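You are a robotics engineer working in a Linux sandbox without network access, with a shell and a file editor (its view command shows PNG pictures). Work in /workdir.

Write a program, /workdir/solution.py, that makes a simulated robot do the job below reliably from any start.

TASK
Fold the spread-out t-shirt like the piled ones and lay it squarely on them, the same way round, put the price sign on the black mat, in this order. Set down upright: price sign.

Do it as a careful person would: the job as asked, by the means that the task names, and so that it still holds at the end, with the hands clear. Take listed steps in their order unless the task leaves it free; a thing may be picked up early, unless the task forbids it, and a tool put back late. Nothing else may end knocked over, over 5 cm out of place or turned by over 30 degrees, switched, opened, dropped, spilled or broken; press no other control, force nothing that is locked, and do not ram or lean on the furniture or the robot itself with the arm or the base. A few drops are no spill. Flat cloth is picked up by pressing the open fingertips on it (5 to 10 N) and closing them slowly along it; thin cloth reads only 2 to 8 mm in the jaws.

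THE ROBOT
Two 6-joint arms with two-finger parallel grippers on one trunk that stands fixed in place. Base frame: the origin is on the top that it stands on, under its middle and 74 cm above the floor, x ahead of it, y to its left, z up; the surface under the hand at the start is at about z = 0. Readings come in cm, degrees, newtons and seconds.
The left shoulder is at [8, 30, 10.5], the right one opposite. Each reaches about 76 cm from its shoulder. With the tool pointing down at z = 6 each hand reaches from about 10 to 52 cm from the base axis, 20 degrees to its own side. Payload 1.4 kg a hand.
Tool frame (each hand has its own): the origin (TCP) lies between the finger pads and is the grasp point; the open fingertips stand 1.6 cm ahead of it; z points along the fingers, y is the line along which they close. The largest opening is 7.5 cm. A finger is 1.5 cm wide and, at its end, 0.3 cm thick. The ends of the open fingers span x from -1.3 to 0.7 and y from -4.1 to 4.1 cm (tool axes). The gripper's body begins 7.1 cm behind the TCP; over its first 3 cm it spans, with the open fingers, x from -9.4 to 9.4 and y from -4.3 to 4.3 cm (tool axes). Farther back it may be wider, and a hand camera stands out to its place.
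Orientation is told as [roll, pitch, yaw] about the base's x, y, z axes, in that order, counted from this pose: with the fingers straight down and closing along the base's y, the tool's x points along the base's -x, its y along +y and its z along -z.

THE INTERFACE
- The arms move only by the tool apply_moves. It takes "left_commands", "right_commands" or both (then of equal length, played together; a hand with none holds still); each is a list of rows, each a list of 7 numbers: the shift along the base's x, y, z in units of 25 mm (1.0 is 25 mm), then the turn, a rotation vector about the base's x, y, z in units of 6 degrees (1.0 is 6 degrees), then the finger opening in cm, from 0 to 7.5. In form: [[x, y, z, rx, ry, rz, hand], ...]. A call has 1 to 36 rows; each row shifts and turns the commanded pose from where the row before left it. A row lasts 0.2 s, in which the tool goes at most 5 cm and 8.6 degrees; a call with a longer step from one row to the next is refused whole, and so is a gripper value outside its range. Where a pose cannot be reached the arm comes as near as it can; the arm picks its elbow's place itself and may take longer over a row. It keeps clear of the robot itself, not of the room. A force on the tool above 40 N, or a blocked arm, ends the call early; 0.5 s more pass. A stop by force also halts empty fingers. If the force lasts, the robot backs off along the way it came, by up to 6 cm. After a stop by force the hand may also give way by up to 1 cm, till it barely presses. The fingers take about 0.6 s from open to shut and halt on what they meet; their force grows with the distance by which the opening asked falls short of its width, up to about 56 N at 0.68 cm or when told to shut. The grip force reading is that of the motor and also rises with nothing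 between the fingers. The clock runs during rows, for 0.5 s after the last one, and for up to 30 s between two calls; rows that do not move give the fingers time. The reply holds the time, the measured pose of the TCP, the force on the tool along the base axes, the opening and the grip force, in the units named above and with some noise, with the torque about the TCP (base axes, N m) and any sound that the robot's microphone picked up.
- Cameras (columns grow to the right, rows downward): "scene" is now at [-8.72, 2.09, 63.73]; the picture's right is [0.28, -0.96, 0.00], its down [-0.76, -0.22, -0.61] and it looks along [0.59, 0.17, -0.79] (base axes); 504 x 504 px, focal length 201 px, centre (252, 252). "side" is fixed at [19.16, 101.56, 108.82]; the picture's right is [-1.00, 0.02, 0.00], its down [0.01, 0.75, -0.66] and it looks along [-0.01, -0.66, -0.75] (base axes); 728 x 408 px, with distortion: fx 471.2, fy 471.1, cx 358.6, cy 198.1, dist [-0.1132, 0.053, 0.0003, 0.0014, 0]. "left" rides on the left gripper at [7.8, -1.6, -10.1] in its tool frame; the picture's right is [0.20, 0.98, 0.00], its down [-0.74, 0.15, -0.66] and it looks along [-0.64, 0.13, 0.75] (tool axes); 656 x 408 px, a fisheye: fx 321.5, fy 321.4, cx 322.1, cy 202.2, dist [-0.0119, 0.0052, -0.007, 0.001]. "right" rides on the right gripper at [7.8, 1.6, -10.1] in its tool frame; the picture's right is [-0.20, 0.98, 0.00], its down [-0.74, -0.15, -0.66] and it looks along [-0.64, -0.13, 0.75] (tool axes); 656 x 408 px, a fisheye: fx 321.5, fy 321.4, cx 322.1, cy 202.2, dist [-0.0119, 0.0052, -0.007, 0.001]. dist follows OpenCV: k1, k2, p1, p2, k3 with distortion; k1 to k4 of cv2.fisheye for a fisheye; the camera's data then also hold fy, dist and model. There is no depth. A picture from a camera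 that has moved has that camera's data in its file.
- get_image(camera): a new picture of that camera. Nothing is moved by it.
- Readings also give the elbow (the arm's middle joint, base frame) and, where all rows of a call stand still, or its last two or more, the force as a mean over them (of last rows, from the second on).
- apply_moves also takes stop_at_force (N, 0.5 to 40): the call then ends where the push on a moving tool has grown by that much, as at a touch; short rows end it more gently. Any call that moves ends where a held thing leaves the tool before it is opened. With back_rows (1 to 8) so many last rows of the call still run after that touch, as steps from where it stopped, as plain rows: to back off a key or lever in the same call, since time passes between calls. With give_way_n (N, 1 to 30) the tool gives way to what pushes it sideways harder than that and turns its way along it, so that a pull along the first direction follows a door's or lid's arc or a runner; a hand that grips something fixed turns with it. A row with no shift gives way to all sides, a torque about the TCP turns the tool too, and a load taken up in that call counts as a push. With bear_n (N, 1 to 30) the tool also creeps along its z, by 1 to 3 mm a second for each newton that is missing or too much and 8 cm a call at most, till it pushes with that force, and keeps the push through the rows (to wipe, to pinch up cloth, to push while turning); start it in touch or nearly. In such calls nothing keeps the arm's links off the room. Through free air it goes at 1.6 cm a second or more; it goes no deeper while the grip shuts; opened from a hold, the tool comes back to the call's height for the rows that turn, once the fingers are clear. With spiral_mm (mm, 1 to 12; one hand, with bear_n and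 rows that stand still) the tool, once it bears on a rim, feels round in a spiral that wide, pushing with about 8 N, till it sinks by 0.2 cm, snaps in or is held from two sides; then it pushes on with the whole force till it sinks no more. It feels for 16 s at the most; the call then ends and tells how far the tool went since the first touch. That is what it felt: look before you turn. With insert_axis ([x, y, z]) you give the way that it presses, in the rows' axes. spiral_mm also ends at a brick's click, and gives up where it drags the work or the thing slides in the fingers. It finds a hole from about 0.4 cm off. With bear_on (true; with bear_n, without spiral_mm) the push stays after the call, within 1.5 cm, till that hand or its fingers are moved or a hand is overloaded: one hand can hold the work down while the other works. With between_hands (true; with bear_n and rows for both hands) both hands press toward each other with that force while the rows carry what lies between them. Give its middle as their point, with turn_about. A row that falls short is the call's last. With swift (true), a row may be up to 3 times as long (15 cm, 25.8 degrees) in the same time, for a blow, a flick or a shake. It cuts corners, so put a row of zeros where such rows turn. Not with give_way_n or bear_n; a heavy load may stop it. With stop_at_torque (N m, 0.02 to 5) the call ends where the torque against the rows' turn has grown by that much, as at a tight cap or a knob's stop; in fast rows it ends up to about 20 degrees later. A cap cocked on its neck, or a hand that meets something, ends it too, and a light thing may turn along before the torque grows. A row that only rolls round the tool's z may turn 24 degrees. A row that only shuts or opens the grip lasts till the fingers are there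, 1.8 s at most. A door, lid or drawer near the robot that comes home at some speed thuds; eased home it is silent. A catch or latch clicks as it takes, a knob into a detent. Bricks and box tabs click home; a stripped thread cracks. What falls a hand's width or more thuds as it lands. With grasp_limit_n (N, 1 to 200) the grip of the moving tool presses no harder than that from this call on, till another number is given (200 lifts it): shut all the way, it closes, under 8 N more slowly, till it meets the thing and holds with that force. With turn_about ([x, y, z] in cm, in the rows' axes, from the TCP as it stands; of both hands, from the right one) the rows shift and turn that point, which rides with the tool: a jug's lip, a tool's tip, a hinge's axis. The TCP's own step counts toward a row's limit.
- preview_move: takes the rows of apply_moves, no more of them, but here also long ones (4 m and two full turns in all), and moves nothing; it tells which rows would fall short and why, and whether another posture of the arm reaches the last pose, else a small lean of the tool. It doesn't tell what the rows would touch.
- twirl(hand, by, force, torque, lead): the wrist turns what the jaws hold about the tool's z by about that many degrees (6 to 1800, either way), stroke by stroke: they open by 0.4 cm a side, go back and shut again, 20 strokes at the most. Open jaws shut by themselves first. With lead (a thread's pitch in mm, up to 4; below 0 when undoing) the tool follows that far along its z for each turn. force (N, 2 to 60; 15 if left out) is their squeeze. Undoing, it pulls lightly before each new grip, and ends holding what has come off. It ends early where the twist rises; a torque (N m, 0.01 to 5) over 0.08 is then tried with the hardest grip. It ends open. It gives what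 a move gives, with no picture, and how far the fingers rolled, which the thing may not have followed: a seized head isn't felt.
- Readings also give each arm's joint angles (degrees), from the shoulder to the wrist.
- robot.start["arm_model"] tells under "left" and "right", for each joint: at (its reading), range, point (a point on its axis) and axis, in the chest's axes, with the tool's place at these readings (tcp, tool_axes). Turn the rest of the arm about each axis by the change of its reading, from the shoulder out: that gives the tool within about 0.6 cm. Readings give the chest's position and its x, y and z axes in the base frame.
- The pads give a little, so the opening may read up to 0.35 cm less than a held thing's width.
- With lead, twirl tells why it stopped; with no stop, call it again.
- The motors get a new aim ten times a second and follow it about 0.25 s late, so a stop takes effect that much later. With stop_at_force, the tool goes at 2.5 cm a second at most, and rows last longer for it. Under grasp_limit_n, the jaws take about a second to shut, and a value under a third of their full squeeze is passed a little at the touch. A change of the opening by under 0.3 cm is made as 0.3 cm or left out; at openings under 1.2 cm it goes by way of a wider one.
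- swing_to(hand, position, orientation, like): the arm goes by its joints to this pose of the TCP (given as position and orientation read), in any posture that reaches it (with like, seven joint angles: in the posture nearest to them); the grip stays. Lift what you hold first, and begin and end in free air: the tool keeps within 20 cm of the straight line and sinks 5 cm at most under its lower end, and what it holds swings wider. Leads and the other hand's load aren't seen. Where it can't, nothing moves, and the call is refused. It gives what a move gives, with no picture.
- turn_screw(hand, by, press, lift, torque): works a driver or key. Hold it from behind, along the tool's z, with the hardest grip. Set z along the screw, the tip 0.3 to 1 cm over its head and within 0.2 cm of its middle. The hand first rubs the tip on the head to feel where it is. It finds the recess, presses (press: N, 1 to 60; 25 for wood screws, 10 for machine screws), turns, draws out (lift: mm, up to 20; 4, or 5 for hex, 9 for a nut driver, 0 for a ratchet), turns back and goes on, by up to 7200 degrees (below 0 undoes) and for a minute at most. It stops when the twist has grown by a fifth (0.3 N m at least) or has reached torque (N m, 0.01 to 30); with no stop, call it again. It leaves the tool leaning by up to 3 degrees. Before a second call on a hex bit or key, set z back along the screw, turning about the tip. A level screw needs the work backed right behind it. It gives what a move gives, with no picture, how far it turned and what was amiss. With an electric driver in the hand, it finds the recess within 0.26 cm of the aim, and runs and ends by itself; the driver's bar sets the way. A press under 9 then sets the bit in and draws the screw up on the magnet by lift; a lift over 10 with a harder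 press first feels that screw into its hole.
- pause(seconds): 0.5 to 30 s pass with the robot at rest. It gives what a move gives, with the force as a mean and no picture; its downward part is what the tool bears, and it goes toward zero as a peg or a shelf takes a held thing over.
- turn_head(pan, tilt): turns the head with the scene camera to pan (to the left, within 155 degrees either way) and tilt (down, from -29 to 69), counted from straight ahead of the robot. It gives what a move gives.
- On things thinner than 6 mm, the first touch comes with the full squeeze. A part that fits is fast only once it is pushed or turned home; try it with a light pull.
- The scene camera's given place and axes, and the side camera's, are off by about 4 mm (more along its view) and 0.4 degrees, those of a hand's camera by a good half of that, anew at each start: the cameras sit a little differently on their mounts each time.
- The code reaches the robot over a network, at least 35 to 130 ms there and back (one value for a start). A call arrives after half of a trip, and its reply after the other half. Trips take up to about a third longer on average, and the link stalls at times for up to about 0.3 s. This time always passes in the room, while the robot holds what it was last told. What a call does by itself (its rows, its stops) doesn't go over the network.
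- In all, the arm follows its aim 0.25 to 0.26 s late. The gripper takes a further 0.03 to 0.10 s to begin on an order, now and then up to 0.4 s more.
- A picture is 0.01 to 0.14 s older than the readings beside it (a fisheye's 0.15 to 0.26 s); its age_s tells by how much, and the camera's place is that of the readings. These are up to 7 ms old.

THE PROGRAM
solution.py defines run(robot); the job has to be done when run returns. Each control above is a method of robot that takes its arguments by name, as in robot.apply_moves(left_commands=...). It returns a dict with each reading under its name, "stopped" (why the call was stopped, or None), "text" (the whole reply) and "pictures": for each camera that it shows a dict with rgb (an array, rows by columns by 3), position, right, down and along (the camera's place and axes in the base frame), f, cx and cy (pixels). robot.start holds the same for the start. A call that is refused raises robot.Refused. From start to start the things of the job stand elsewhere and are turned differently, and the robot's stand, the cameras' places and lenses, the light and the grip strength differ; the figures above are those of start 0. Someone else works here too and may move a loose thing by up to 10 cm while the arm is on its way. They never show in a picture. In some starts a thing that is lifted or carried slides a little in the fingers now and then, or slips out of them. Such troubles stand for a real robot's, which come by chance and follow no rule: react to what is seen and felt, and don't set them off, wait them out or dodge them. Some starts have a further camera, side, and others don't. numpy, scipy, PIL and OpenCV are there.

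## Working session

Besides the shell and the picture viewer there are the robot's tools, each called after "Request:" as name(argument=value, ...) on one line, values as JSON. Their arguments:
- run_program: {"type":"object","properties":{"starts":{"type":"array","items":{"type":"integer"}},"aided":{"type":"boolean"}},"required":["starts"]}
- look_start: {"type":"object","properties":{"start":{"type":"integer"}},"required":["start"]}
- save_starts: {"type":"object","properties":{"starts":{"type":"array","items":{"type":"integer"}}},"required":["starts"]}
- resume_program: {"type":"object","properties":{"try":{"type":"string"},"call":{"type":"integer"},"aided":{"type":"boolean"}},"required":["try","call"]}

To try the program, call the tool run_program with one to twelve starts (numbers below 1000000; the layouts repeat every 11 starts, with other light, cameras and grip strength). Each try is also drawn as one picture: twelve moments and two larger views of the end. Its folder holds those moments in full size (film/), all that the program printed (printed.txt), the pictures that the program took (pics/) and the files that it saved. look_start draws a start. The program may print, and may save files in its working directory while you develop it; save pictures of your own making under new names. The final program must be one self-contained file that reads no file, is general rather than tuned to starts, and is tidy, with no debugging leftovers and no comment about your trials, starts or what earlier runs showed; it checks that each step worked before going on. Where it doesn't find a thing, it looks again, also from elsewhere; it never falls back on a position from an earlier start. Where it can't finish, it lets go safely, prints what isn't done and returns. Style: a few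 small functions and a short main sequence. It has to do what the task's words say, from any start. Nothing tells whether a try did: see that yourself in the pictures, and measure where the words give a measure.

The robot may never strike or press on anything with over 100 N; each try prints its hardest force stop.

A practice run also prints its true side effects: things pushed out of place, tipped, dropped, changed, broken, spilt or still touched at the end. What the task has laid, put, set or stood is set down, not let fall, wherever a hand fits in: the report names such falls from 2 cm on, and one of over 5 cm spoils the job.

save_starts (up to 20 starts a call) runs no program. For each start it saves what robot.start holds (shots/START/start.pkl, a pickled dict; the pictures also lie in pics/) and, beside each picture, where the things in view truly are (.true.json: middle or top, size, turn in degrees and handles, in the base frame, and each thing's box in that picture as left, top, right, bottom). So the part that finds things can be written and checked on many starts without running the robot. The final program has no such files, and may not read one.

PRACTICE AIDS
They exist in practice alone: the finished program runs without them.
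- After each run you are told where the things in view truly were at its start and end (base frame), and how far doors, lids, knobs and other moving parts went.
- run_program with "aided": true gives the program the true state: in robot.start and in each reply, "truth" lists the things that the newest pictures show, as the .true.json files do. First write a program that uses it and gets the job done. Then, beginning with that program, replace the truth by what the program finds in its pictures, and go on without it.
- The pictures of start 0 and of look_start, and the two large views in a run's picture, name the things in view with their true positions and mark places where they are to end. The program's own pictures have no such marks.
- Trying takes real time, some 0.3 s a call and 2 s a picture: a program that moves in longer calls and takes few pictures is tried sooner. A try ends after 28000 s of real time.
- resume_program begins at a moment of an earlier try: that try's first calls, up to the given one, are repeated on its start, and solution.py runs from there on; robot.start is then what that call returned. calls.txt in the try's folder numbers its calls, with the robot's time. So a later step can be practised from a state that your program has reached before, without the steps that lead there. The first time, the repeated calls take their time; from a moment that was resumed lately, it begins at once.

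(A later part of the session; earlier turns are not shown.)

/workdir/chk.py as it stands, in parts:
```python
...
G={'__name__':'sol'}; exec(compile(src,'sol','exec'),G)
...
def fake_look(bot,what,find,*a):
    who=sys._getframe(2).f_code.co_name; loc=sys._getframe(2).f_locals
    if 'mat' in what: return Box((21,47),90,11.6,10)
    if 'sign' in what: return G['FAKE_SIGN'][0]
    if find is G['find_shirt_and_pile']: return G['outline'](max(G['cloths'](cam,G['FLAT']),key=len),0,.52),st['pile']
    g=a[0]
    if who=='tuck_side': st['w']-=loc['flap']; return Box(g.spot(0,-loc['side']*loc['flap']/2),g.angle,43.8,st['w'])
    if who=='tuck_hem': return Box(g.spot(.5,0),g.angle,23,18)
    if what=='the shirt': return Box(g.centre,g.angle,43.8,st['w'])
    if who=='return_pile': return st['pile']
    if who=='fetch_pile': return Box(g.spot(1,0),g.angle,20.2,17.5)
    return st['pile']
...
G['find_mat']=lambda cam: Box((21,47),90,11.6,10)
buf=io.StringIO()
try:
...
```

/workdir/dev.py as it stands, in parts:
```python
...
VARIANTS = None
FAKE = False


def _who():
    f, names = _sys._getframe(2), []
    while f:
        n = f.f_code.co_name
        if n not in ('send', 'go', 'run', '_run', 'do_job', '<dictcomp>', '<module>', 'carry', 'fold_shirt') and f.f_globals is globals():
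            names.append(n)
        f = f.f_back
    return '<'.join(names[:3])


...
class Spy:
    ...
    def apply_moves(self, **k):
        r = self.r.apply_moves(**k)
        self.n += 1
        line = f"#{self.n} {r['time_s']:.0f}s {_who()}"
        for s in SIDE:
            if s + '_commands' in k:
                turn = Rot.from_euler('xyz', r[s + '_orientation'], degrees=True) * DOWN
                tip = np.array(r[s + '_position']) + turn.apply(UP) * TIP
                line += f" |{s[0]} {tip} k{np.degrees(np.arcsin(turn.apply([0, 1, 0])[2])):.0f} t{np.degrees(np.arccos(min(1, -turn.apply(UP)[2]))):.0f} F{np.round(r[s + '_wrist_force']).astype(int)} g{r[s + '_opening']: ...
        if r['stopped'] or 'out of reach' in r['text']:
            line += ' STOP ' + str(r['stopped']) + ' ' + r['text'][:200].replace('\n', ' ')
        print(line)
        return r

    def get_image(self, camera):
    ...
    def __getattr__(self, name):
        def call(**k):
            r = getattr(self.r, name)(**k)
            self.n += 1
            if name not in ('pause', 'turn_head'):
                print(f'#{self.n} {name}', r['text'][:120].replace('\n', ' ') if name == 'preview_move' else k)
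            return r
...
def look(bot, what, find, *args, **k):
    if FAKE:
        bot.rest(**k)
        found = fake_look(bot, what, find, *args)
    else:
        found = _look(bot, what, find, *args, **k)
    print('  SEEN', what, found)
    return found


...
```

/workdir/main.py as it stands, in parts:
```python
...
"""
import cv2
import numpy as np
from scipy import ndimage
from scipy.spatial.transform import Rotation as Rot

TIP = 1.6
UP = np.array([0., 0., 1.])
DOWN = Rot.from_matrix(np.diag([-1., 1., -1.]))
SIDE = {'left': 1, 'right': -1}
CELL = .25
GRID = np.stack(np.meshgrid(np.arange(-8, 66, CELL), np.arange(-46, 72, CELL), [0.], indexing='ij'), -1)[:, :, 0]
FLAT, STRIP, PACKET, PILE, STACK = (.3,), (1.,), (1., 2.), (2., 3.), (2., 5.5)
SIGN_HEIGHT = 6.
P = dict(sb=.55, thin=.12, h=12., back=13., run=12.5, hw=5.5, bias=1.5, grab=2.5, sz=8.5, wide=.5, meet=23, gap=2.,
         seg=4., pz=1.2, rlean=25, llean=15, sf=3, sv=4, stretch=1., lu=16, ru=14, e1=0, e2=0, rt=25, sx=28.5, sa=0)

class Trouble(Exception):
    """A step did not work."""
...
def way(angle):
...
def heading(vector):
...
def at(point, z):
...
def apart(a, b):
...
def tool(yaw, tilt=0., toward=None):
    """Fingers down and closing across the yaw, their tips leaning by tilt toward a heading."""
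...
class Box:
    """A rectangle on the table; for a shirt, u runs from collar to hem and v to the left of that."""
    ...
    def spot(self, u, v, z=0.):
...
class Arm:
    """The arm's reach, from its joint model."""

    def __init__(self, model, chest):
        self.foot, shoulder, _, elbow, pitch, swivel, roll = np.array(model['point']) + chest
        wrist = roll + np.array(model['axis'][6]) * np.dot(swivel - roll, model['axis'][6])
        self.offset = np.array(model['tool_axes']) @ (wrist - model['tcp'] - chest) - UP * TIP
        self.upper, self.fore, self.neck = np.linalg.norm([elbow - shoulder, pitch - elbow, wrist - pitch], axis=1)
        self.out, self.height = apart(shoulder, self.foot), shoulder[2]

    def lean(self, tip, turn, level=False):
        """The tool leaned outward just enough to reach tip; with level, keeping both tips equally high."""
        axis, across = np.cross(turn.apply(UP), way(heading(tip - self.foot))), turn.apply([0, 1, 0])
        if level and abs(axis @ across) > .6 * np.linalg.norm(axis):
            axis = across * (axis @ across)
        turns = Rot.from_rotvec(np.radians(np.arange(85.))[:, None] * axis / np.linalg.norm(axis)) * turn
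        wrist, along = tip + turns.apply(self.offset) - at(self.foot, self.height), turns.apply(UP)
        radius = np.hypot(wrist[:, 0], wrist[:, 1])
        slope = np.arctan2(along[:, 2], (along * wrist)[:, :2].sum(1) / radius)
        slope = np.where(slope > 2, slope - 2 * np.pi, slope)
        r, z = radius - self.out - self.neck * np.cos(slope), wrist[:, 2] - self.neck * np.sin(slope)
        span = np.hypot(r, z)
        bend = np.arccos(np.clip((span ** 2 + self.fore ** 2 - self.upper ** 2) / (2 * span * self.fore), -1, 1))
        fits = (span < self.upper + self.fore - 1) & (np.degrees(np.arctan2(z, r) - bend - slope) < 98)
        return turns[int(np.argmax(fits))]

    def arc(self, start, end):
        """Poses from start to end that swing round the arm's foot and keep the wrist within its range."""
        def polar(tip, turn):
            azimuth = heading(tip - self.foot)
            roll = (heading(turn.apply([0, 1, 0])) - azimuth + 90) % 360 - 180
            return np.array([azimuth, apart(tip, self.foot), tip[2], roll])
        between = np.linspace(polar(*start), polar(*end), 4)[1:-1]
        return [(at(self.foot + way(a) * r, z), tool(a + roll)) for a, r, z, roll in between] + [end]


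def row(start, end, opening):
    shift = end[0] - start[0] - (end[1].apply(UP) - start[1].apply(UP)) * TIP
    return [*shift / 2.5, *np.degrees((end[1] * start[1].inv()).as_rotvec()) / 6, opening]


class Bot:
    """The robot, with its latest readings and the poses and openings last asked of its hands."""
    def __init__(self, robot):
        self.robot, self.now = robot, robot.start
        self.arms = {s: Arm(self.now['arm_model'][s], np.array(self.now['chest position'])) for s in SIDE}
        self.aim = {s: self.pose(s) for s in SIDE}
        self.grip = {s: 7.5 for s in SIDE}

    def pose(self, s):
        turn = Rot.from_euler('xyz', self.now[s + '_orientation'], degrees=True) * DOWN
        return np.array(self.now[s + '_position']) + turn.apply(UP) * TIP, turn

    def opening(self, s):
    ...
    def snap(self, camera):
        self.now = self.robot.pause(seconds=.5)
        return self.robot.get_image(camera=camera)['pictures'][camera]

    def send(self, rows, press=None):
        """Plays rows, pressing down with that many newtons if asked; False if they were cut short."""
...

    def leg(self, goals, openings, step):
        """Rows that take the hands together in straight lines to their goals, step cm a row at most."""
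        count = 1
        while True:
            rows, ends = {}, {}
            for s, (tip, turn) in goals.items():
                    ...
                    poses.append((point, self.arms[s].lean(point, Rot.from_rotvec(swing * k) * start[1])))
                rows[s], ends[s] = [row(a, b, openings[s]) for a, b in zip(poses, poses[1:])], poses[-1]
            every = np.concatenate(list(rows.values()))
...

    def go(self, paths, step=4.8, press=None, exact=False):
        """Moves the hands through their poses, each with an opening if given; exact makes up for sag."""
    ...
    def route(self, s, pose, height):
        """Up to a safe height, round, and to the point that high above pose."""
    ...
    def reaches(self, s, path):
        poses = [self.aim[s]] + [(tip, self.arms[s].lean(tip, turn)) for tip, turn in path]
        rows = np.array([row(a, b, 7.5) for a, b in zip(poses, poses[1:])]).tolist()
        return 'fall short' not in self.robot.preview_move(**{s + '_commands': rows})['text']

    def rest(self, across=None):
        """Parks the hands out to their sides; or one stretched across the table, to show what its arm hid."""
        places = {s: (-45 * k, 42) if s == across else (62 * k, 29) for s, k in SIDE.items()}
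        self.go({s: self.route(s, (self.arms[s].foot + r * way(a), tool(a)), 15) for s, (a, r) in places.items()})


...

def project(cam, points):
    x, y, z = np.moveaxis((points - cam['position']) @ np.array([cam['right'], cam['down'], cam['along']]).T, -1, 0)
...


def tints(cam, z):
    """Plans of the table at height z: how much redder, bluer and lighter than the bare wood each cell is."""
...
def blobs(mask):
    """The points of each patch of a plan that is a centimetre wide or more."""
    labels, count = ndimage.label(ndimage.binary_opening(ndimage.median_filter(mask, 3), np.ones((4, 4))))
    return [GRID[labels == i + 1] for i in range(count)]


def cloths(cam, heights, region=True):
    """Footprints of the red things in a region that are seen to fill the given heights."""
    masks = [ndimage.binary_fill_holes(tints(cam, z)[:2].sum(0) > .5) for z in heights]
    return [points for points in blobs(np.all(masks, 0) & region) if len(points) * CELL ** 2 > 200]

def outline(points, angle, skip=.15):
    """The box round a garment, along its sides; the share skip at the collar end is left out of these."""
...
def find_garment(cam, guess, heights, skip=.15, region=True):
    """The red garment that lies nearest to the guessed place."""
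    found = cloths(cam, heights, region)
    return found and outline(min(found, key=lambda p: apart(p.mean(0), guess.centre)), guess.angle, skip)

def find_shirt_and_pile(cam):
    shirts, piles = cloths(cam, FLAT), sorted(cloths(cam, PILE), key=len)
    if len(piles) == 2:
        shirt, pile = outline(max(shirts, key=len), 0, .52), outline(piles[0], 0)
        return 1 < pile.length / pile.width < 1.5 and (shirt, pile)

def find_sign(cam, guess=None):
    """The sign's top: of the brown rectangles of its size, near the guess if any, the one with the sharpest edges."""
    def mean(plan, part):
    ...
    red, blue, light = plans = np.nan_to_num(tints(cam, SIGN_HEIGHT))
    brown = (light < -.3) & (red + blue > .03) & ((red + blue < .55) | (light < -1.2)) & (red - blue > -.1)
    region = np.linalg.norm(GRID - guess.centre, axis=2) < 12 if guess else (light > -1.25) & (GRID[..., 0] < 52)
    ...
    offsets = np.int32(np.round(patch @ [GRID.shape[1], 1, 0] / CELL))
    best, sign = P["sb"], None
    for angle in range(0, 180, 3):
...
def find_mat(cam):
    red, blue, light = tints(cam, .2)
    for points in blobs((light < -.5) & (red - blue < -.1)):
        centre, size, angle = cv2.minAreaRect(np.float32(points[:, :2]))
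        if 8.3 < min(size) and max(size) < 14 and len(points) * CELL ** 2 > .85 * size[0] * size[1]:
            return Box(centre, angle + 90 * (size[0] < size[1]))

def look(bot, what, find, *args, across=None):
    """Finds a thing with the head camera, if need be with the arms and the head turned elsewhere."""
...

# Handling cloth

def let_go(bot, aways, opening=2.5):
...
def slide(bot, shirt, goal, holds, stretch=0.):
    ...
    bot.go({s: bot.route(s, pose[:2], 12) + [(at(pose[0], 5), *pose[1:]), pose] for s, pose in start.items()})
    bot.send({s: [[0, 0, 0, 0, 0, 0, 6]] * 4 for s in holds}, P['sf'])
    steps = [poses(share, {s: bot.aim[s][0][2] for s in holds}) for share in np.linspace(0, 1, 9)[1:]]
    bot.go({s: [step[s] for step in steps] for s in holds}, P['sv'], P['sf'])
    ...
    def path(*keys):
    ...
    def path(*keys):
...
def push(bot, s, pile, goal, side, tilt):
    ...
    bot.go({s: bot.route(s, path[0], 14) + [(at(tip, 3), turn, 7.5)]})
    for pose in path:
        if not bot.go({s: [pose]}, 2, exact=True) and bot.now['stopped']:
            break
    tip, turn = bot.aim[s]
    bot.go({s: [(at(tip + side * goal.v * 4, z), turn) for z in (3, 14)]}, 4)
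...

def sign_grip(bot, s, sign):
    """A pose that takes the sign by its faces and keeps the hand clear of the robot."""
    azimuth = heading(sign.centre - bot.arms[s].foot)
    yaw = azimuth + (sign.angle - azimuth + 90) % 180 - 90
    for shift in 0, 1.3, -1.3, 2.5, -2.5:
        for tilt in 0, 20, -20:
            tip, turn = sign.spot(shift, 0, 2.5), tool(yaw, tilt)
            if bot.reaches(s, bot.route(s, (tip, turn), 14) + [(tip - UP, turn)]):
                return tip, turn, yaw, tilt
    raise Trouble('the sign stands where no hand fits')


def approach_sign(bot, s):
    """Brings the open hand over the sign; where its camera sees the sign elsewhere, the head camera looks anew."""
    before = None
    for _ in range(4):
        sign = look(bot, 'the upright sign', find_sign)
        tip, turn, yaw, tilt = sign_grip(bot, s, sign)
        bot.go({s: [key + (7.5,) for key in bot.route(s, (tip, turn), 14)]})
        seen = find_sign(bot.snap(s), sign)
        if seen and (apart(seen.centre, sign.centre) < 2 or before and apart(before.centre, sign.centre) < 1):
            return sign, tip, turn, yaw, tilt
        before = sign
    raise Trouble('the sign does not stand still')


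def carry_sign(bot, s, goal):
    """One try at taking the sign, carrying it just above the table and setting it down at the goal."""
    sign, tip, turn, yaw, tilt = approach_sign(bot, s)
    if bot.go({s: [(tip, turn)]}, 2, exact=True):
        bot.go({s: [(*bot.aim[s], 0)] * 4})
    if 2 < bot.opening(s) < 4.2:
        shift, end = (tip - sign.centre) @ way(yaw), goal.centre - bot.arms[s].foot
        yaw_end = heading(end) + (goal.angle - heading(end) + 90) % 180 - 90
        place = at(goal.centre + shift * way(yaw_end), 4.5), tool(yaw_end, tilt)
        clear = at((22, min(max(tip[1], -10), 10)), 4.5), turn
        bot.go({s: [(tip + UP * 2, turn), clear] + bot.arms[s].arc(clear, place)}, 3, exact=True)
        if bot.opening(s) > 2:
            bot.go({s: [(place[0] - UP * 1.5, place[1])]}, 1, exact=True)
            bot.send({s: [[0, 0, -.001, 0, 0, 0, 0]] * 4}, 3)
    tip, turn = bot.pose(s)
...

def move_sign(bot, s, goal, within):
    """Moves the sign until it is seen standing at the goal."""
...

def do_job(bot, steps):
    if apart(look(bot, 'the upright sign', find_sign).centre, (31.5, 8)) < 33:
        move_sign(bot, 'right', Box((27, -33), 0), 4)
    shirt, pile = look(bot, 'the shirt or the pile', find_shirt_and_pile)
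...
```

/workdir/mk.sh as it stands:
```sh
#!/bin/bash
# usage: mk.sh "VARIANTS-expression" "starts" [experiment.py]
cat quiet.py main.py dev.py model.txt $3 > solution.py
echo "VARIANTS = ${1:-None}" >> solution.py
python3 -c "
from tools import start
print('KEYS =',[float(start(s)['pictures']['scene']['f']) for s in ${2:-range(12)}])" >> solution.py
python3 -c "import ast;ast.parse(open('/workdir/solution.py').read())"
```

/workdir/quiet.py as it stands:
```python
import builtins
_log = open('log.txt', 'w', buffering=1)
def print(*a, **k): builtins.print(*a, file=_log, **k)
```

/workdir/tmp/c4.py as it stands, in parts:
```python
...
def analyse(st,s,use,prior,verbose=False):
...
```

```bash
cd /workdir && cp main.py tmp/main_025.py && python3 - <<'EOF'
s=open('main.py').read()
def rep(a,b,n=1):
    global s
    assert s.count(a)>=1,(a,s.count(a))
    assert n==0 or s.count(a)==n,(a,s.count(a))
    s=s.replace(a,b)
rep("from scipy import ndimage\n","from scipy import ndimage\nfrom scipy.optimize import least_squares\n")
rep('''    """The arm's reach, from its joint model."""
''','''    """The arm's reach, from its joint model, and how its true poses differ from those that it reads."""
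''')
rep('''        self.out, self.height = apart(shoulder, self.foot), shoulder[2]
''','''        self.out, self.height = apart(shoulder, self.foot), shoulder[2]
        self.faults, self.shift = np.zeros(5), np.zeros(3)

    def bend(self, tip, turn, angles):
        """The pose after further turns of the wrist's roll, swivel and pitch, the shoulder and the foot."""
        wrist, along = tip + turn.apply(self.offset), turn.apply(UP)
        out = way(heading(wrist - self.foot))
        hinge = np.cross(UP, out)
        swivel = np.cross(hinge, along) / np.linalg.norm(np.cross(hinge, along))
        points = wrist, wrist, wrist - self.neck * np.cross(swivel, hinge), at(self.foot + self.out * out, self.height)
        for point, axis, angle in zip((*points, self.foot), (along, swivel, hinge, hinge, UP), angles):
            spin = Rot.from_rotvec(axis * np.radians(angle))
            tip, turn = point + spin.apply(tip - point), spin * turn
        return tip, turn

    def true(self, tip, turn):
        tip, turn = self.bend(tip, turn, self.faults)
        return tip + self.shift, turn

    def read(self, tip, turn):
        return self.bend(tip - self.shift, turn, -self.faults)

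    def row(self, start, end, opening):
        start, end = self.read(*start), self.read(*end)
        shift = end[0] - start[0] - (end[1].apply(UP) - start[1].apply(UP)) * TIP
        return [*shift / 2.5, *np.degrees((end[1] * start[1].inv()).as_rotvec()) / 6, opening]
''')
rep("wrist, along = tip + turns.apply(self.offset) - at(self.foot, self.height), turns.apply(UP)","wrist, along = tip - self.shift + turns.apply(self.offset) - at(self.foot, self.height), turns.apply(UP)")
rep("- bend - slope) < 98)","- bend - slope) < 98 + self.faults[2])")
rep('''def row(start, end, opening):
    shift = end[0] - start[0] - (end[1].apply(UP) - start[1].apply(UP)) * TIP
    return [*shift / 2.5, *np.degrees((end[1] * start[1].inv()).as_rotvec()) / 6, opening]


''','')
rep('''    def pose(self, s):
        turn = Rot.from_euler('xyz', self.now[s + '_orientation'], degrees=True) * DOWN
        return np.array(self.now[s + '_position']) + turn.apply(UP) * TIP, turn
''','''    def reading(self, s):
        turn = Rot.from_euler('xyz', self.now[s + '_orientation'], degrees=True) * DOWN
        return np.array(self.now[s + '_position']) + turn.apply(UP) * TIP, turn

    def pose(self, s):
        return self.arms[s].true(*self.reading(s))
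''')
rep('''        return self.robot.get_image(camera=camera)['pictures'][camera]
''','''        cam = self.robot.get_image(camera=camera)['pictures'][camera]
        return ridden(cam, self.reading(camera), self.pose(camera)) if camera in SIDE else cam
''')
rep("[row(a, b, openings[s]) for","[self.arms[s].row(a, b, openings[s]) for")
rep("np.array([row(a, b, 7.5) for","np.array([self.arms[s].row(a, b, 7.5) for")
rep('''def project(cam, points):''','''def ridden(cam, start, end):
    """A hand's camera, moved as the hand is from one pose to another."""
    spin = end[1] * start[1].inv()
    axes = {name: spin.apply(cam[name]) for name in ('right', 'down', 'along')}
    return dict(cam, position=end[0] + spin.apply(cam['position'] - start[0]), **axes)


def project(cam, points):''')
rep('''    """The points of each patch of a plan that is a centimetre wide or more."""''','''    """Each patch of a plan that is a centimetre wide or more, from the smallest to the largest."""''')
rep("    return [GRID[labels == i + 1] for i in range(count)]","    return sorted((labels == i + 1 for i in range(count)), key=np.sum)")
rep("return [points for points in blobs(np.all(masks, 0) & region) if len(points) * CELL ** 2 > 200]","return [patch for patch in blobs(np.all(masks, 0) & region) if patch.sum() * CELL ** 2 > 200]")
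rep("    found = cloths(cam, heights, region)\n","    found = [GRID[patch] for patch in cloths(cam, heights, region)]\n")
rep('''    shirts, piles = cloths(cam, FLAT), sorted(cloths(cam, PILE), key=len)
    if len(piles) == 2:
        shirt, pile = outline(max(shirts, key=len), 0, .52), outline(piles[0], 0)
''','''    shirts, piles = cloths(cam, FLAT), cloths(cam, PILE)
    if len(piles) == 2:
        shirt, pile = outline(GRID[shirts[-1]], 0, .52), outline(GRID[piles[0]], 0)
''')
rep('''    for points in blobs((light < -.5) & (red - blue < -.1)):
        centre, size, angle = cv2.minAreaRect(np.float32(points[:, :2]))
        if 8.3 < min(size) and max(size) < 14 and len(points) * CELL ** 2 > .85 * size[0] * size[1]:
''','''    for patch in blobs((light < -.5) & (red < .12)):
        centre, size, angle = cv2.minAreaRect(np.float32(GRID[patch][:, :2]))
        if 8.8 < min(size) and max(size) < 13 and patch.sum() * CELL ** 2 > .93 * size[0] * size[1]:
''')
rep('''# Handling cloth
''','''# Calibration

def shirt_distances(cam):
    """A plan of how far outside the spread shirt each cell lies."""
    for shirt in cloths(cam, FLAT)[-1:]:
        outside, inside = ndimage.distance_transform_edt(~shirt), ndimage.distance_transform_edt(shirt)
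        return [ndimage.gaussian_filter((outside - inside) * CELL, 1.5)]


def border_rays(cam):
    """The directions in which a camera sees red cloth border on bare wood."""
    red, blue, light = tints(cam, *FLAT)
    masks = (red > .25) & (blue > .15) & (light > -1.6), (red < .25) & (blue < .1) & (light > -.5)
    cloth, wood = (ndimage.distance_transform_edt(~ndimage.binary_opening(mask, np.ones((3, 3)))) for mask in masks)
    rays = GRID[(cloth + wood < 5) & (abs(cloth - wood) < 1.1)] + UP * FLAT - cam['position']
    return rays / np.linalg.norm(rays, axis=1, keepdims=True)


def fit_faults(arm, start, shots, distances):
    """Gives the arm the joint errors with which its camera's rays meet the shirt's outline."""
    def misses(guess):
        arm.faults, arm.shift = guess[:5], guess[5:8] + start[0] - arm.bend(*start, guess[:5])[0]
        found = []
        for read, cam, rays in shots:
            true = arm.true(*read)
            eye, rays = ridden(cam, read, true)['position'], (true[1] * read[1].inv()).apply(rays)
            lengths = (FLAT - eye[2]) / np.minimum(rays[:, 2], -.02)
            cells = (eye + rays * lengths[:, None] - GRID[0, 0]).T[:2] / CELL
            gaps = ndimage.map_coordinates(distances, cells, order=1, mode='nearest') - guess[8]
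            found.append(gaps * (20 / lengths) ** P['wl'] * abs(rays[:, 2]) ** P['wz'])
        return np.concatenate(found)
    guess, doubt = np.zeros(9), np.array([.2] * 5 + [1] * 4)
    for cut in 3, 1.5, .7, .4:
        near = abs(misses(guess)) < cut
        guess = least_squares(lambda x: np.r_[misses(x)[near], x * doubt], guess, loss='soft_l1', f_scale=cut / 4).x
    return np.mean(abs(misses(guess)) < .3)


def calibrate(bot, shirt):
    """The hands lie some degrees off their readings; their cameras tell by how much."""
    distances, = look(bot, 'the shirt', shirt_distances)
    shots = {s: [] for s in SIDE}
    for x, y, z in (23, 33, 20), (12, 15, 17), (28, 16, 22), (46, 17, 14), (40, 36, 12):
        paths = {}
        for s, k in SIDE.items():
            tip = np.array([x, k * y, z])
            azimuth = heading(tip - bot.arms[s].foot)
            paths[s] = bot.route(s, (tip, tool(azimuth + np.clip(heading(shirt.centre - tip) - azimuth, -95, 95))), z)
        bot.go(paths)
        for s in SIDE:
            cam = bot.snap(s)
            shots[s].append((bot.reading(s), cam, border_rays(cam)))
    P['shots'] = shots, distances
    for s, arm in bot.arms.items():
        share = fit_faults(arm, bot.first[s], shots[s], distances)
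        print('  CAL', s, arm.faults, arm.shift, share)
        bot.aim[s] = arm.true(*bot.aim[s])


# Handling cloth
''')
rep("        self.aim = {s: self.pose(s) for s in SIDE}\n","        self.first = {s: self.reading(s) for s in SIDE}\n        self.aim = dict(self.first)\n")
rep("sx=28.5, sa=0)","sx=28.5, sa=0, wl=1.5, wz=.5)")
open('main.py','w').write(s)
EOF
cat > tmp/c5.py <<'EOF'
import sys,pickle,time; sys.path.insert(0,'/workdir'); sys.path.insert(0,'/workdir/tmp')
import main
from main import *
import c4,c2,os
np.set_printoptions(precision=2,suppress=True,linewidth=200,sign=' ',floatmode='fixed')
STS=(0,1,3,4,5,6,7,8)
if not os.path.exists('tmp/ref.pkl'):
    pickle.dump({(st,s):c4.analyse(st,s,range(8),[.05]*6+[.3]*4) for st in STS for s in SIDE},open('tmp/ref.pkl','wb'))
REF=pickle.load(open('tmp/ref.pkl','rb'))
def reading(r,s):
    turn=Rot.from_euler('xyz',r[s+'_orientation'],degrees=True)*DOWN
    return np.array(r[s+'_position'])+turn.apply(UP)*TIP,turn
for wl,wz in eval(sys.argv[1]):
  P.update(wl=wl,wz=wz); E=[]
  for st in STS:
    D=pickle.load(open(f'runs/026_start{st}/calib.pkl','rb')); dist,=shirt_distances(D['scene']); chest=np.array(D['chest'])
    for s in SIDE:
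        M=D['model'][s]; arm=Arm(M,chest)
        R0=Rot.from_matrix(np.array(M['tool_axes']).T); start=(np.array(M['tcp'])+chest+R0.apply(UP)*TIP,R0)
        shots=[(reading(r,s),c,border_rays(c)) for k,r,c in D['shots'] if k==s]
        t=time.time(); sh=fit_faults(arm,start,shots,dist); t=time.time()-t
        e=[]
        for (rd,c,R),ref in zip(shots,REF[st,s]):
            tr=arm.true(*rd); back=arm.read(*tr)
            assert np.linalg.norm(back[0]-rd[0])<.02,(back[0],rd[0])
            e.append(np.r_[tr[0]-rd[0]-ref[:3],np.degrees((tr[1]*rd[1].inv()).as_rotvec())-ref[3:6]])
        E+=e
        if len(sys.argv)>2: print(st,s[0],arm.faults,arm.shift,'%.2f'%sh,'rms',np.sqrt(np.mean(np.square(e),0)),sum(len(x[2]) for x in shots),'%.1fs'%t)
  print(wl,wz,np.sqrt(np.mean(np.square(E),0)))
EOF
python3 tmp/c5.py "[(1.5,.5)]" v; python3 tmp/c5.py "[(1,.5),(2,.5),(1.5,1),(1,1)]"
```

```text
0 l [ 0.46  1.10 -0.05 -0.67 -0.02] [ 0.59  0.35 -0.51] 0.89 rms [ 0.32  0.21  0.17  0.28  0.59  0.34] 4557 0.8s
0 r [ 0.05 -2.20  1.71  0.44 -0.21] [ 1.41 -0.86  0.47] 0.93 rms [ 0.30  0.18  0.11  0.17  0.58  0.23] 4013 0.7s
1 l [-1.79  0.30  0.14 -0.64 -0.60] [-0.76  0.71  0.26] 0.82 rms [ 0.23  0.15  0.13  0.27  0.44  0.29] 3681 0.9s
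1 r [-0.46  0.59  1.72  0.41  0.60] [-0.13  0.32  0.02] 0.96 rms [ 0.25  0.09  0.12  0.27  0.47  0.21] 4845 0.6s
3 l [-2.21 -0.75  1.42  0.31 -0.65] [ 0.32 -0.05  0.34] 0.86 rms [ 0.54  0.37  0.27  0.58  1.01  0.30] 4015 0.9s
3 r [-1.31 -0.46  1.38  0.05  1.31] [ 1.20 -0.92 -0.21] 0.94 rms [ 0.23  0.23  0.33  0.46  0.69  0.24] 4405 0.7s
4 l [-1.39 -0.40 -2.14 -0.29 -0.17] [-0.71  0.19  0.20] 0.86 rms [ 0.26  0.28  0.16  0.27  0.43  0.26] 3835 0.7s
4 r [ 2.27  2.12  7.93  0.04  2.06] [ 4.21 -0.37 -0.48] 0.99 rms [ 0.34  0.11  0.19  0.25  0.69  0.18] 4389 0.7s
5 l [-0.09 -1.73 -1.06 -0.95 -1.06] [-0.48  0.39  0.01] 0.82 rms [ 0.26  0.17  0.17  0.86  0.49  0.40] 3299 0.7s
5 r [ 2.39  2.22  1.18  0.27  1.29] [ 0.52 -0.18  0.22] 0.98 rms [ 0.18  0.16  0.18  0.23  0.49  0.13] 4284 0.6s
6 l [ 2.26 -1.89  2.06 -1.19 -0.83] [ 1.40 -0.14 -0.90] 0.85 rms [ 0.38  0.35  0.22  0.66  0.78  0.27] 4413 0.8s
6 r [ 0.65  0.84  2.26  0.41  0.97] [ 1.83 -0.22  0.11] 0.98 rms [ 0.25  0.23  0.31  0.38  0.58  0.22] 4311 0.7s
7 l [ 1.26  0.27 -0.82  0.04 -0.31] [-0.29  0.69  0.16] 0.86 rms [ 0.38  0.27  0.16  0.44  0.66  0.41] 4417 0.7s
7 r [-0.17  3.42 -4.21  0.06  1.29] [-1.81  0.01  0.50] 0.94 rms [ 0.26  0.14  0.21  0.31  0.56  0.23] 4244 0.8s
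8 l [ 1.88  2.31 -0.75 -0.22  0.02] [-0.86  0.82 -0.23] 0.86 rms [ 0.29  0.18  0.20  0.41  0.55  0.38] 3700 0.6s
8 r [-1.59 -0.30  1.37  0.57  0.40] [-0.10 -0.04  0.28] 0.98 rms [ 0.23  0.15  0.36  0.54  0.53  0.25] 4190 0.6s
1.5 0.5 [ 0.31  0.22  0.22  0.44  0.61  0.28]
1 0.5 [ 0.31  0.22  0.23  0.44  0.62  0.28]
2 0.5 [ 0.31  0.21  0.21  0.43  0.62  0.29]
1.5 1 [ 0.30  0.21  0.22  0.43  0.62  0.29]
1 1 [ 0.30  0.22  0.22  0.44  0.61  0.28]
```

```bash
cd /workdir && python3 - <<'EOF'
s=open('main.py').read()
def rep(a,b,n=1):
    global s
    assert s.count(a)==n,(a,s.count(a))
    s=s.replace(a,b)
rep("gaps * (20 / lengths) ** P['wl'] * abs(rays[:, 2]) ** P['wz']","gaps * 20 / lengths * abs(rays[:, 2])")
rep(", wl=1.5, wz=.5)",", up=0, pp=None, fb=1)")
rep("import cv2\n","from itertools import product\n\nimport cv2\n")
rep("brown = (light < -.3) & (red + blue > .03) & ((red + blue < .55) | (light < -1.2)) & (red - blue > -.1)","brown = (light < -.1) & (red + blue > .03) & ((red + blue < .55) | (light < -1.2)) & (red - blue > -.17)")
rep('''best, sign = P["sb"], None''','''best, sign = .3 if guess else .6, None''')
a=s.index("def sign_grip"); b=s.index("def move_sign")
s=s[:a]+'''def sign_grip(bot, s, sign):
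    """Where on the sign (u, v, z), with what yaw and tilt, the hand can take its faces and keep clear of the robot."""
    yaw = bot.arms[s].facing(sign)
    for tilt, z, v, u in product((0, 20, -20), (2.5, 3.5), (0, .9, -.9), (0, 1.3, -1.3, 2.5, -2.5)):
        tip, turn = Box(sign.centre, yaw).spot(u, v, z), tool(yaw, tilt)
        if bot.reaches(s, bot.route(s, (tip, turn), 14) + [(tip - UP, turn)]):
            return (tip, turn), (u, z, tilt)
    raise Trouble('the sign stands where no hand fits')


def approach_sign(bot, s):
    """Brings the open hand over the sign; unless its camera sees the sign still there, the head camera looks anew."""
    before = None
    for _ in range(4):
        sign = look(bot, 'the upright sign', find_sign)
        pose, hold = sign_grip(bot, s, sign)
        bot.go({s: [key + (7.5,) for key in bot.route(s, pose, 14)]})
        if any(seen and apart(seen.centre, sign.centre) < 1.5 for seen in (find_sign(bot.snap(s), sign), before)):
            return pose, hold
        before = sign
    raise Trouble('the sign does not stand still')


def carry_sign(bot, s, goal):
    """One try at taking the sign, carrying it just above the table and setting it down at the goal."""
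    (tip, turn), (u, z, tilt) = approach_sign(bot, s)
    bot.go({s: [(at(tip, 8), turn)]}, 2)
    if bot.go({s: [(tip, turn)]}, 2, exact=True) and bot.pose(s)[0][2] < 5:
        bot.go({s: [(*bot.aim[s], 0)] * 4})
    if 2 < bot.opening(s) < 4.2:
        yaw = bot.arms[s].facing(goal)
        place = at(goal.centre + u * way(yaw), z + 2), tool(yaw, tilt)
        clear = at((22, np.clip(tip[1], -10, 10)), z + 2), turn
        bot.go({s: [(tip + UP * 2, turn), clear] + bot.arms[s].arc(clear, place)}, 3, exact=True)
        if bot.opening(s) > 2:
            bot.go({s: [(place[0] - UP * 1.5, place[1])]}, 1, exact=True)
            bot.touch([s], 3)
    tip, turn = bot.pose(s)
    bot.go({s: [(tip, turn, gap) for gap in (4, 5, 7.5)] + [(at(tip, 14), turn)]}, 2)


'''+s[b:]
rep('''    def arc(self, start, end):''','''    def facing(self, box):
        """The yaw along a box that rolls the wrist least."""
        azimuth = heading(box.centre - self.foot)
        return azimuth + (box.angle - azimuth + 90) % 180 - 90

    def arc(self, start, end):''')
rep('''    def leg(self, goals''','''    def touch(self, hands, force):
        self.send({s: [[0, 0, -.001, 0, 0, 0, self.grip[s]]] * 4 for s in hands}, force)

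    def leg(self, goals''')
rep("    bot.send({s: [[0, 0, 0, 0, 0, 0, 6]] * 4 for s in holds}, P['sf'])\n","    bot.touch(holds, P['sf'])\n")
rep('''    for pose in path:
        if not bot.go({s: [pose]}, 2, exact=True) and bot.now['stopped']:
            break
''','''    bot.go({s: [(tip, turn)]}, 1.5, exact=True)
    bot.touch([s], 3)
    height = bot.aim[s][0][2] + P['up']
    for tip, turn in path[1:]:
        if P['pp']:
            height = bot.aim[s][0][2]
        if not bot.go({s: [(at(tip, height), turn)]}, 2, P['pp'], (P['fb'] * (1 - UP))) and bot.now['stopped']:
            break
''')
rep("pz=1.2, rlean=25, llean=15","pz=.8, rlean=25, llean=0")
rep("wide=.5, meet=23","wide=1.3, meet=22")
rep("(62 * k, 29)","(67 * k + 5, 29)")
rep('''def do_job(bot, steps):
''','''def do_job(bot, steps):
    calibrate(bot)
''')
rep("def calibrate(bot, shirt):","def calibrate(bot):")
rep("    distances, = look(bot, 'the shirt', shirt_distances)\n","    middle, distances = look(bot, 'the shirt', shirt_distances)\n")
rep("heading(shirt.centre - tip)","heading(middle - tip)")
rep('''    """A plan of how far outside the spread shirt each cell lies."""''','''    """The spread shirt's middle, and a plan of how far outside the shirt each cell lies."""''')
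rep("        return [ndimage.gaussian_filter((outside - inside) * CELL, 1.5)]","        return GRID[shirt].mean(0), ndimage.gaussian_filter((outside - inside) * CELL, 1.5)")
open('main.py','w').write(s)
d=open('dev.py').read()
d=d.replace("    print('  SEEN', what, found)\n","    print('  SEEN', what, str(found)[:100].replace('\\n', ' '))\n")
d=d.replace("if name not in ('pause', 'turn_head'):","if name not in ('pause', 'turn_head', 'preview_move'):")
d=d.replace("""                tip = np.array(r[s + '_position']) + turn.apply(UP) * TIP
""","""                tip = np.array(r[s + '_position']) + turn.apply(UP) * TIP
                if ARMS:
                    tip, turn = ARMS[s].true(tip, turn)
""")
d=d.replace("FAKE = False\n","""FAKE = False
ARMS = {}
_init = Bot.__init__


def _bot_init(self, robot):
    _init(self, robot)
    ARMS.update(self.arms)


Bot.__init__ = _bot_init
""")
open('dev.py','w').write(d)
EOF
cat > x3.py <<'EOF'

def experiment(robot):
    import pickle
    bot = Bot(robot)
    calibrate(bot)
    shots, dist = P.pop('shots')
    pickle.dump(dict(shots={s: [(rd[0], rd[1].as_quat(), dict(c)) for rd, c, R in v] for s, v in shots.items()}, dist=dist,
                     first={s: (p[0], p[1].as_quat()) for s, p in bot.first.items()}, model=robot.start['arm_model'], chest=robot.start['chest position']), open('calib.pkl', 'wb'))
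    sign = look(bot, 'the upright sign', find_sign)
    s = 'right'
    yaw = bot.arms[s].facing(sign)
    print('  FEAS yaw', yaw)
    for z, v in product((2.5, 3.5), (0, .9, -.9)):
        line = ''
        for u in (-2.5, -1.3, 0, 1.3, 2.5):
            tip, turn = Box(sign.centre, yaw).spot(u, v, z), tool(yaw, 0)
            line += 'X' if bot.reaches(s, bot.route(s, (tip, turn), 14) + [(tip - UP, turn)]) else '.'
        print('  FEAS', z, v, line)
    try:
        move_sign(bot, 'right', Box((27, -33), 0), 4)
        look(bot, 'the black mat', find_mat, across='left')
    except Trouble as t:
        print('Stopped:', t)
EOF
./mk.sh "" "range(12)" x3.py; sed -n 1,200p fake.py | head -120
```

```text
import numpy as np, json, glob
from kin import *
import kin
from tools import start
def selfclear(side,q):
    C=capsules(side,q); y=30 if side=='left' else -30
    obs=dict(base=(np.array([6,y,0.]),np.array([6,y,10.]),5.),upper=C['upper'],mastfoot=(np.array([0,0,0.]),np.array([0,0,6.]),5.5),mast=(np.array([0,0,8.]),np.array([-12,0,45.]),2.5))
    return min((round(segd(C[i][0],C[i][1],b[0],b[1])-C[i][2]-b[2],1),i,j) for i in ('body','cam','fing','hand','motor') for j,b in obs.items())
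def lowest(side,q):
    P,A=fk(side,q); x,y,z=A.T
    pts=[P-z*7.1+a*x*9.4+b*y*4.3 for a in(-1,1) for b in(-1,1)]+[P-z*10+x*10+b*y*2 for b in (-1,1)]
    return min(p[2] for p in pts)
class Fake:
    class Refused(Exception): pass
    def __init__(s,i,verbose=True):
        s.start=start(i); s.now=dict(s.start); s.t=0; s.thick=.3; s.verbose=verbose; s.worst=[]
        T={}
        for f in glob.glob(f'/workdir/shots/{i}/pics/*.true.json'):
            for t in json.load(open(f))['things']: T[t['name']+str(t.get('centre'))]=t
        s.start['truth']=list(T.values())
        s.P={k:np.array(s.start[k+'_position'],float) for k in('left','right')}; s.A={k:ori(*s.start[k+'_orientation']) for k in s.P}
        s.q={k:np.array(s.start[k+'_joint angles']) for k in s.P}
    def apply_moves(s,left_commands=None,right_commands=None,**o):
        cm={k:v for k,v in(('left',left_commands),('right',right_commands)) if v}
        n=len(next(iter(cm.values()))); assert n<=36 and all(len(v)==n for v in cm.values())
        err=(0,);cl=(99,);sc=(99,);lo=99
        for i in range(n):
            for k,v in cm.items():
                r=np.array(v[i]); assert np.linalg.norm(r[:3])<=2.001*(3 if o.get('swift') else 1) and np.linalg.norm(r[3:6])*6<=24.01 and 0<=r[6]<=7.5,r
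                s.P[k]=s.P[k]+r[:3]*2.5; s.A[k]=Rot.from_rotvec(np.radians(r[3:6]*6)).as_matrix()@s.A[k]
                if r[:6].any():
                    s.q[k],e=ik(k,s.P[k],s.A[k],s.q[k]); err=max(err,(round(e,1),k,i)); sc=min(sc,selfclear(k,s.q[k])+(k,i)); lo=min(lo,lowest(k,s.q[k]))
                s.now[k+'_opening']=max(r[6],s.thick); s.now[k+'_grasp_force']=50 if r[6]<.1 else 0
            cl=min(cl,clearance(s.q['left'],s.q['right'])+(i,))
        s.t+=n*.2+.6
        bad=err[0]>.25 or cl[0]<4 or sc[0]<3.5 or lo<1.5
        if s.verbose or bad: print('   ','!!!' if bad else 'ok ',n,'rows err',*err,'| arms',*cl,'| self',*sc,'| low %.1f'%lo)
        for k in s.P:
            s.now[k+'_position']=list(s.P[k]); s.now[k+'_orientation']=list(Rot.from_matrix(s.A[k]@kin.DOWN).as_euler('xyz',degrees=True)); s.now[k+'_joint angles']=list(s.q[k])
        s.now['time_s']=s.t; s.now['text']=''; s.now['stopped']=None
        return dict(s.now)
    def get_image(s,camera): return {'pictures':{camera:s.start['pictures'][camera]}}
    def turn_head(s,**k): return dict(s.now)
    def pause(s,**k): return dict(s.now)
    def preview_move(s,**k): return {'text':''}
```

```bash
cd /workdir && python3 - <<'EOF'
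s=open('chk.py').read()
s=s.replace("    if 'mat' in what:","    if find is G['shirt_distances']: return find(cam)\n    if 'mat' in what:")
s=s.replace("G['outline'](max(G['cloths'](cam,G['FLAT']),key=len),0,.52)","G['outline'](G['GRID'][G['cloths'](cam,G['FLAT'])[-1]],0,.52)")
s=s.replace("buf=io.StringIO()","G['fit_faults']=lambda *a: 1.\nG['border_rays']=lambda c: None\nbuf=io.StringIO()")
open('chk.py','w').write(s)
EOF
python3 chk.py 0; python3 chk.py 4 "{}" v | head -12
```

```text
 8 rows err 0.0 right 7 | arms 3.6 upper motor 7 | self 6.1 cam mastfoot right 7 | low 5.9 << #65 112s slide<bring |l [45.5  9.1  2. ] k0 t0 F[ 0 -1  0] g
 21 rows err 0.0 right 20 | arms 3.7 elbow motor 1 | self 8.7 cam upper right 18 | low 16.9 << #67 118s rest<look<bring |l [15.  57.6 16. ] k0 t3 F[ 0 -1  
#156 288s rest |l [15.  57.6 16. ] k0 t3 F[ 0 -1  0] g7.50 |r [ 19.6 -55.6  16. ] k0 t3 F[1 0 0] g7. time 288
#1 3s rest<look<calibrate |l [15.  57.6 15. ] k-0 t3 F[0 0 0] g7.50 |r [ 19.6 -55.6  15. ] k0 t3 F[1 0 1] g7.50
#2 7s calibrate |l [23. 33. 20.] k20 t21 F[0 0 0] g7.50 |r [ 23. -33.  20.] k-22 t22 F[1 0 1] g7.50
#7 10s calibrate |l [12. 15. 17.] k-11 t13 F[0 0 0] g7.50 |r [ 12. -15.  17.] k3 t11 F[1 0 1] g7.50
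#12 12s calibrate |l [28. 16. 22.] k2 t18 F[0 0 0] g7.50 |r [ 28. -16.  22.] k-13 t18 F[1 0 1] g7.50
#17 16s calibrate |l [46. 17. 14.] k6 t6 F[0 0 0] g7.50 |r [ 46. -17.  14.] k-6 t6 F[1 0 1] g7.50
#22 18s calibrate |l [40. 36. 12.] k-0 t0 F[0 0 0] g7.50 |r [ 40. -36.  12.] k0 t0 F[1 0 1] g7.50
#27 23s rest<look |l [15.  57.6 15. ] k-0 t3 F[0 0 0] g7.50 |r [ 19.6 -55.6  15. ] k-0 t3 F[1 0 1] g7.50
#28 24s rest<look<approach_sign |l [15.  57.6 15. ] k-0 t3 F[0 0 0] g7.50 |r [ 19.6 -55.6  15. ] k-0 t3 F[1 0 1] g7.50
#30 28s approach_sign<carry_sign<move_sign |r [ 7.7 -9.5 14. ] k-0 t0 F[1 0 1] g7.50
#33 29s carry_sign<move_sign |r [ 7.7 -9.5  8. ] k-0 t0 F[1 0 1] g7.50
#34 30s carry_sign<move_sign |r [ 7.8 -9.5  2.5] k-0 t0 F[1 0 1] g7.50
#35 32s carry_sign<move_sign |r [ 7.8 -9.5  2.5] k-0 t0 F[1 0 1] g3.10
```

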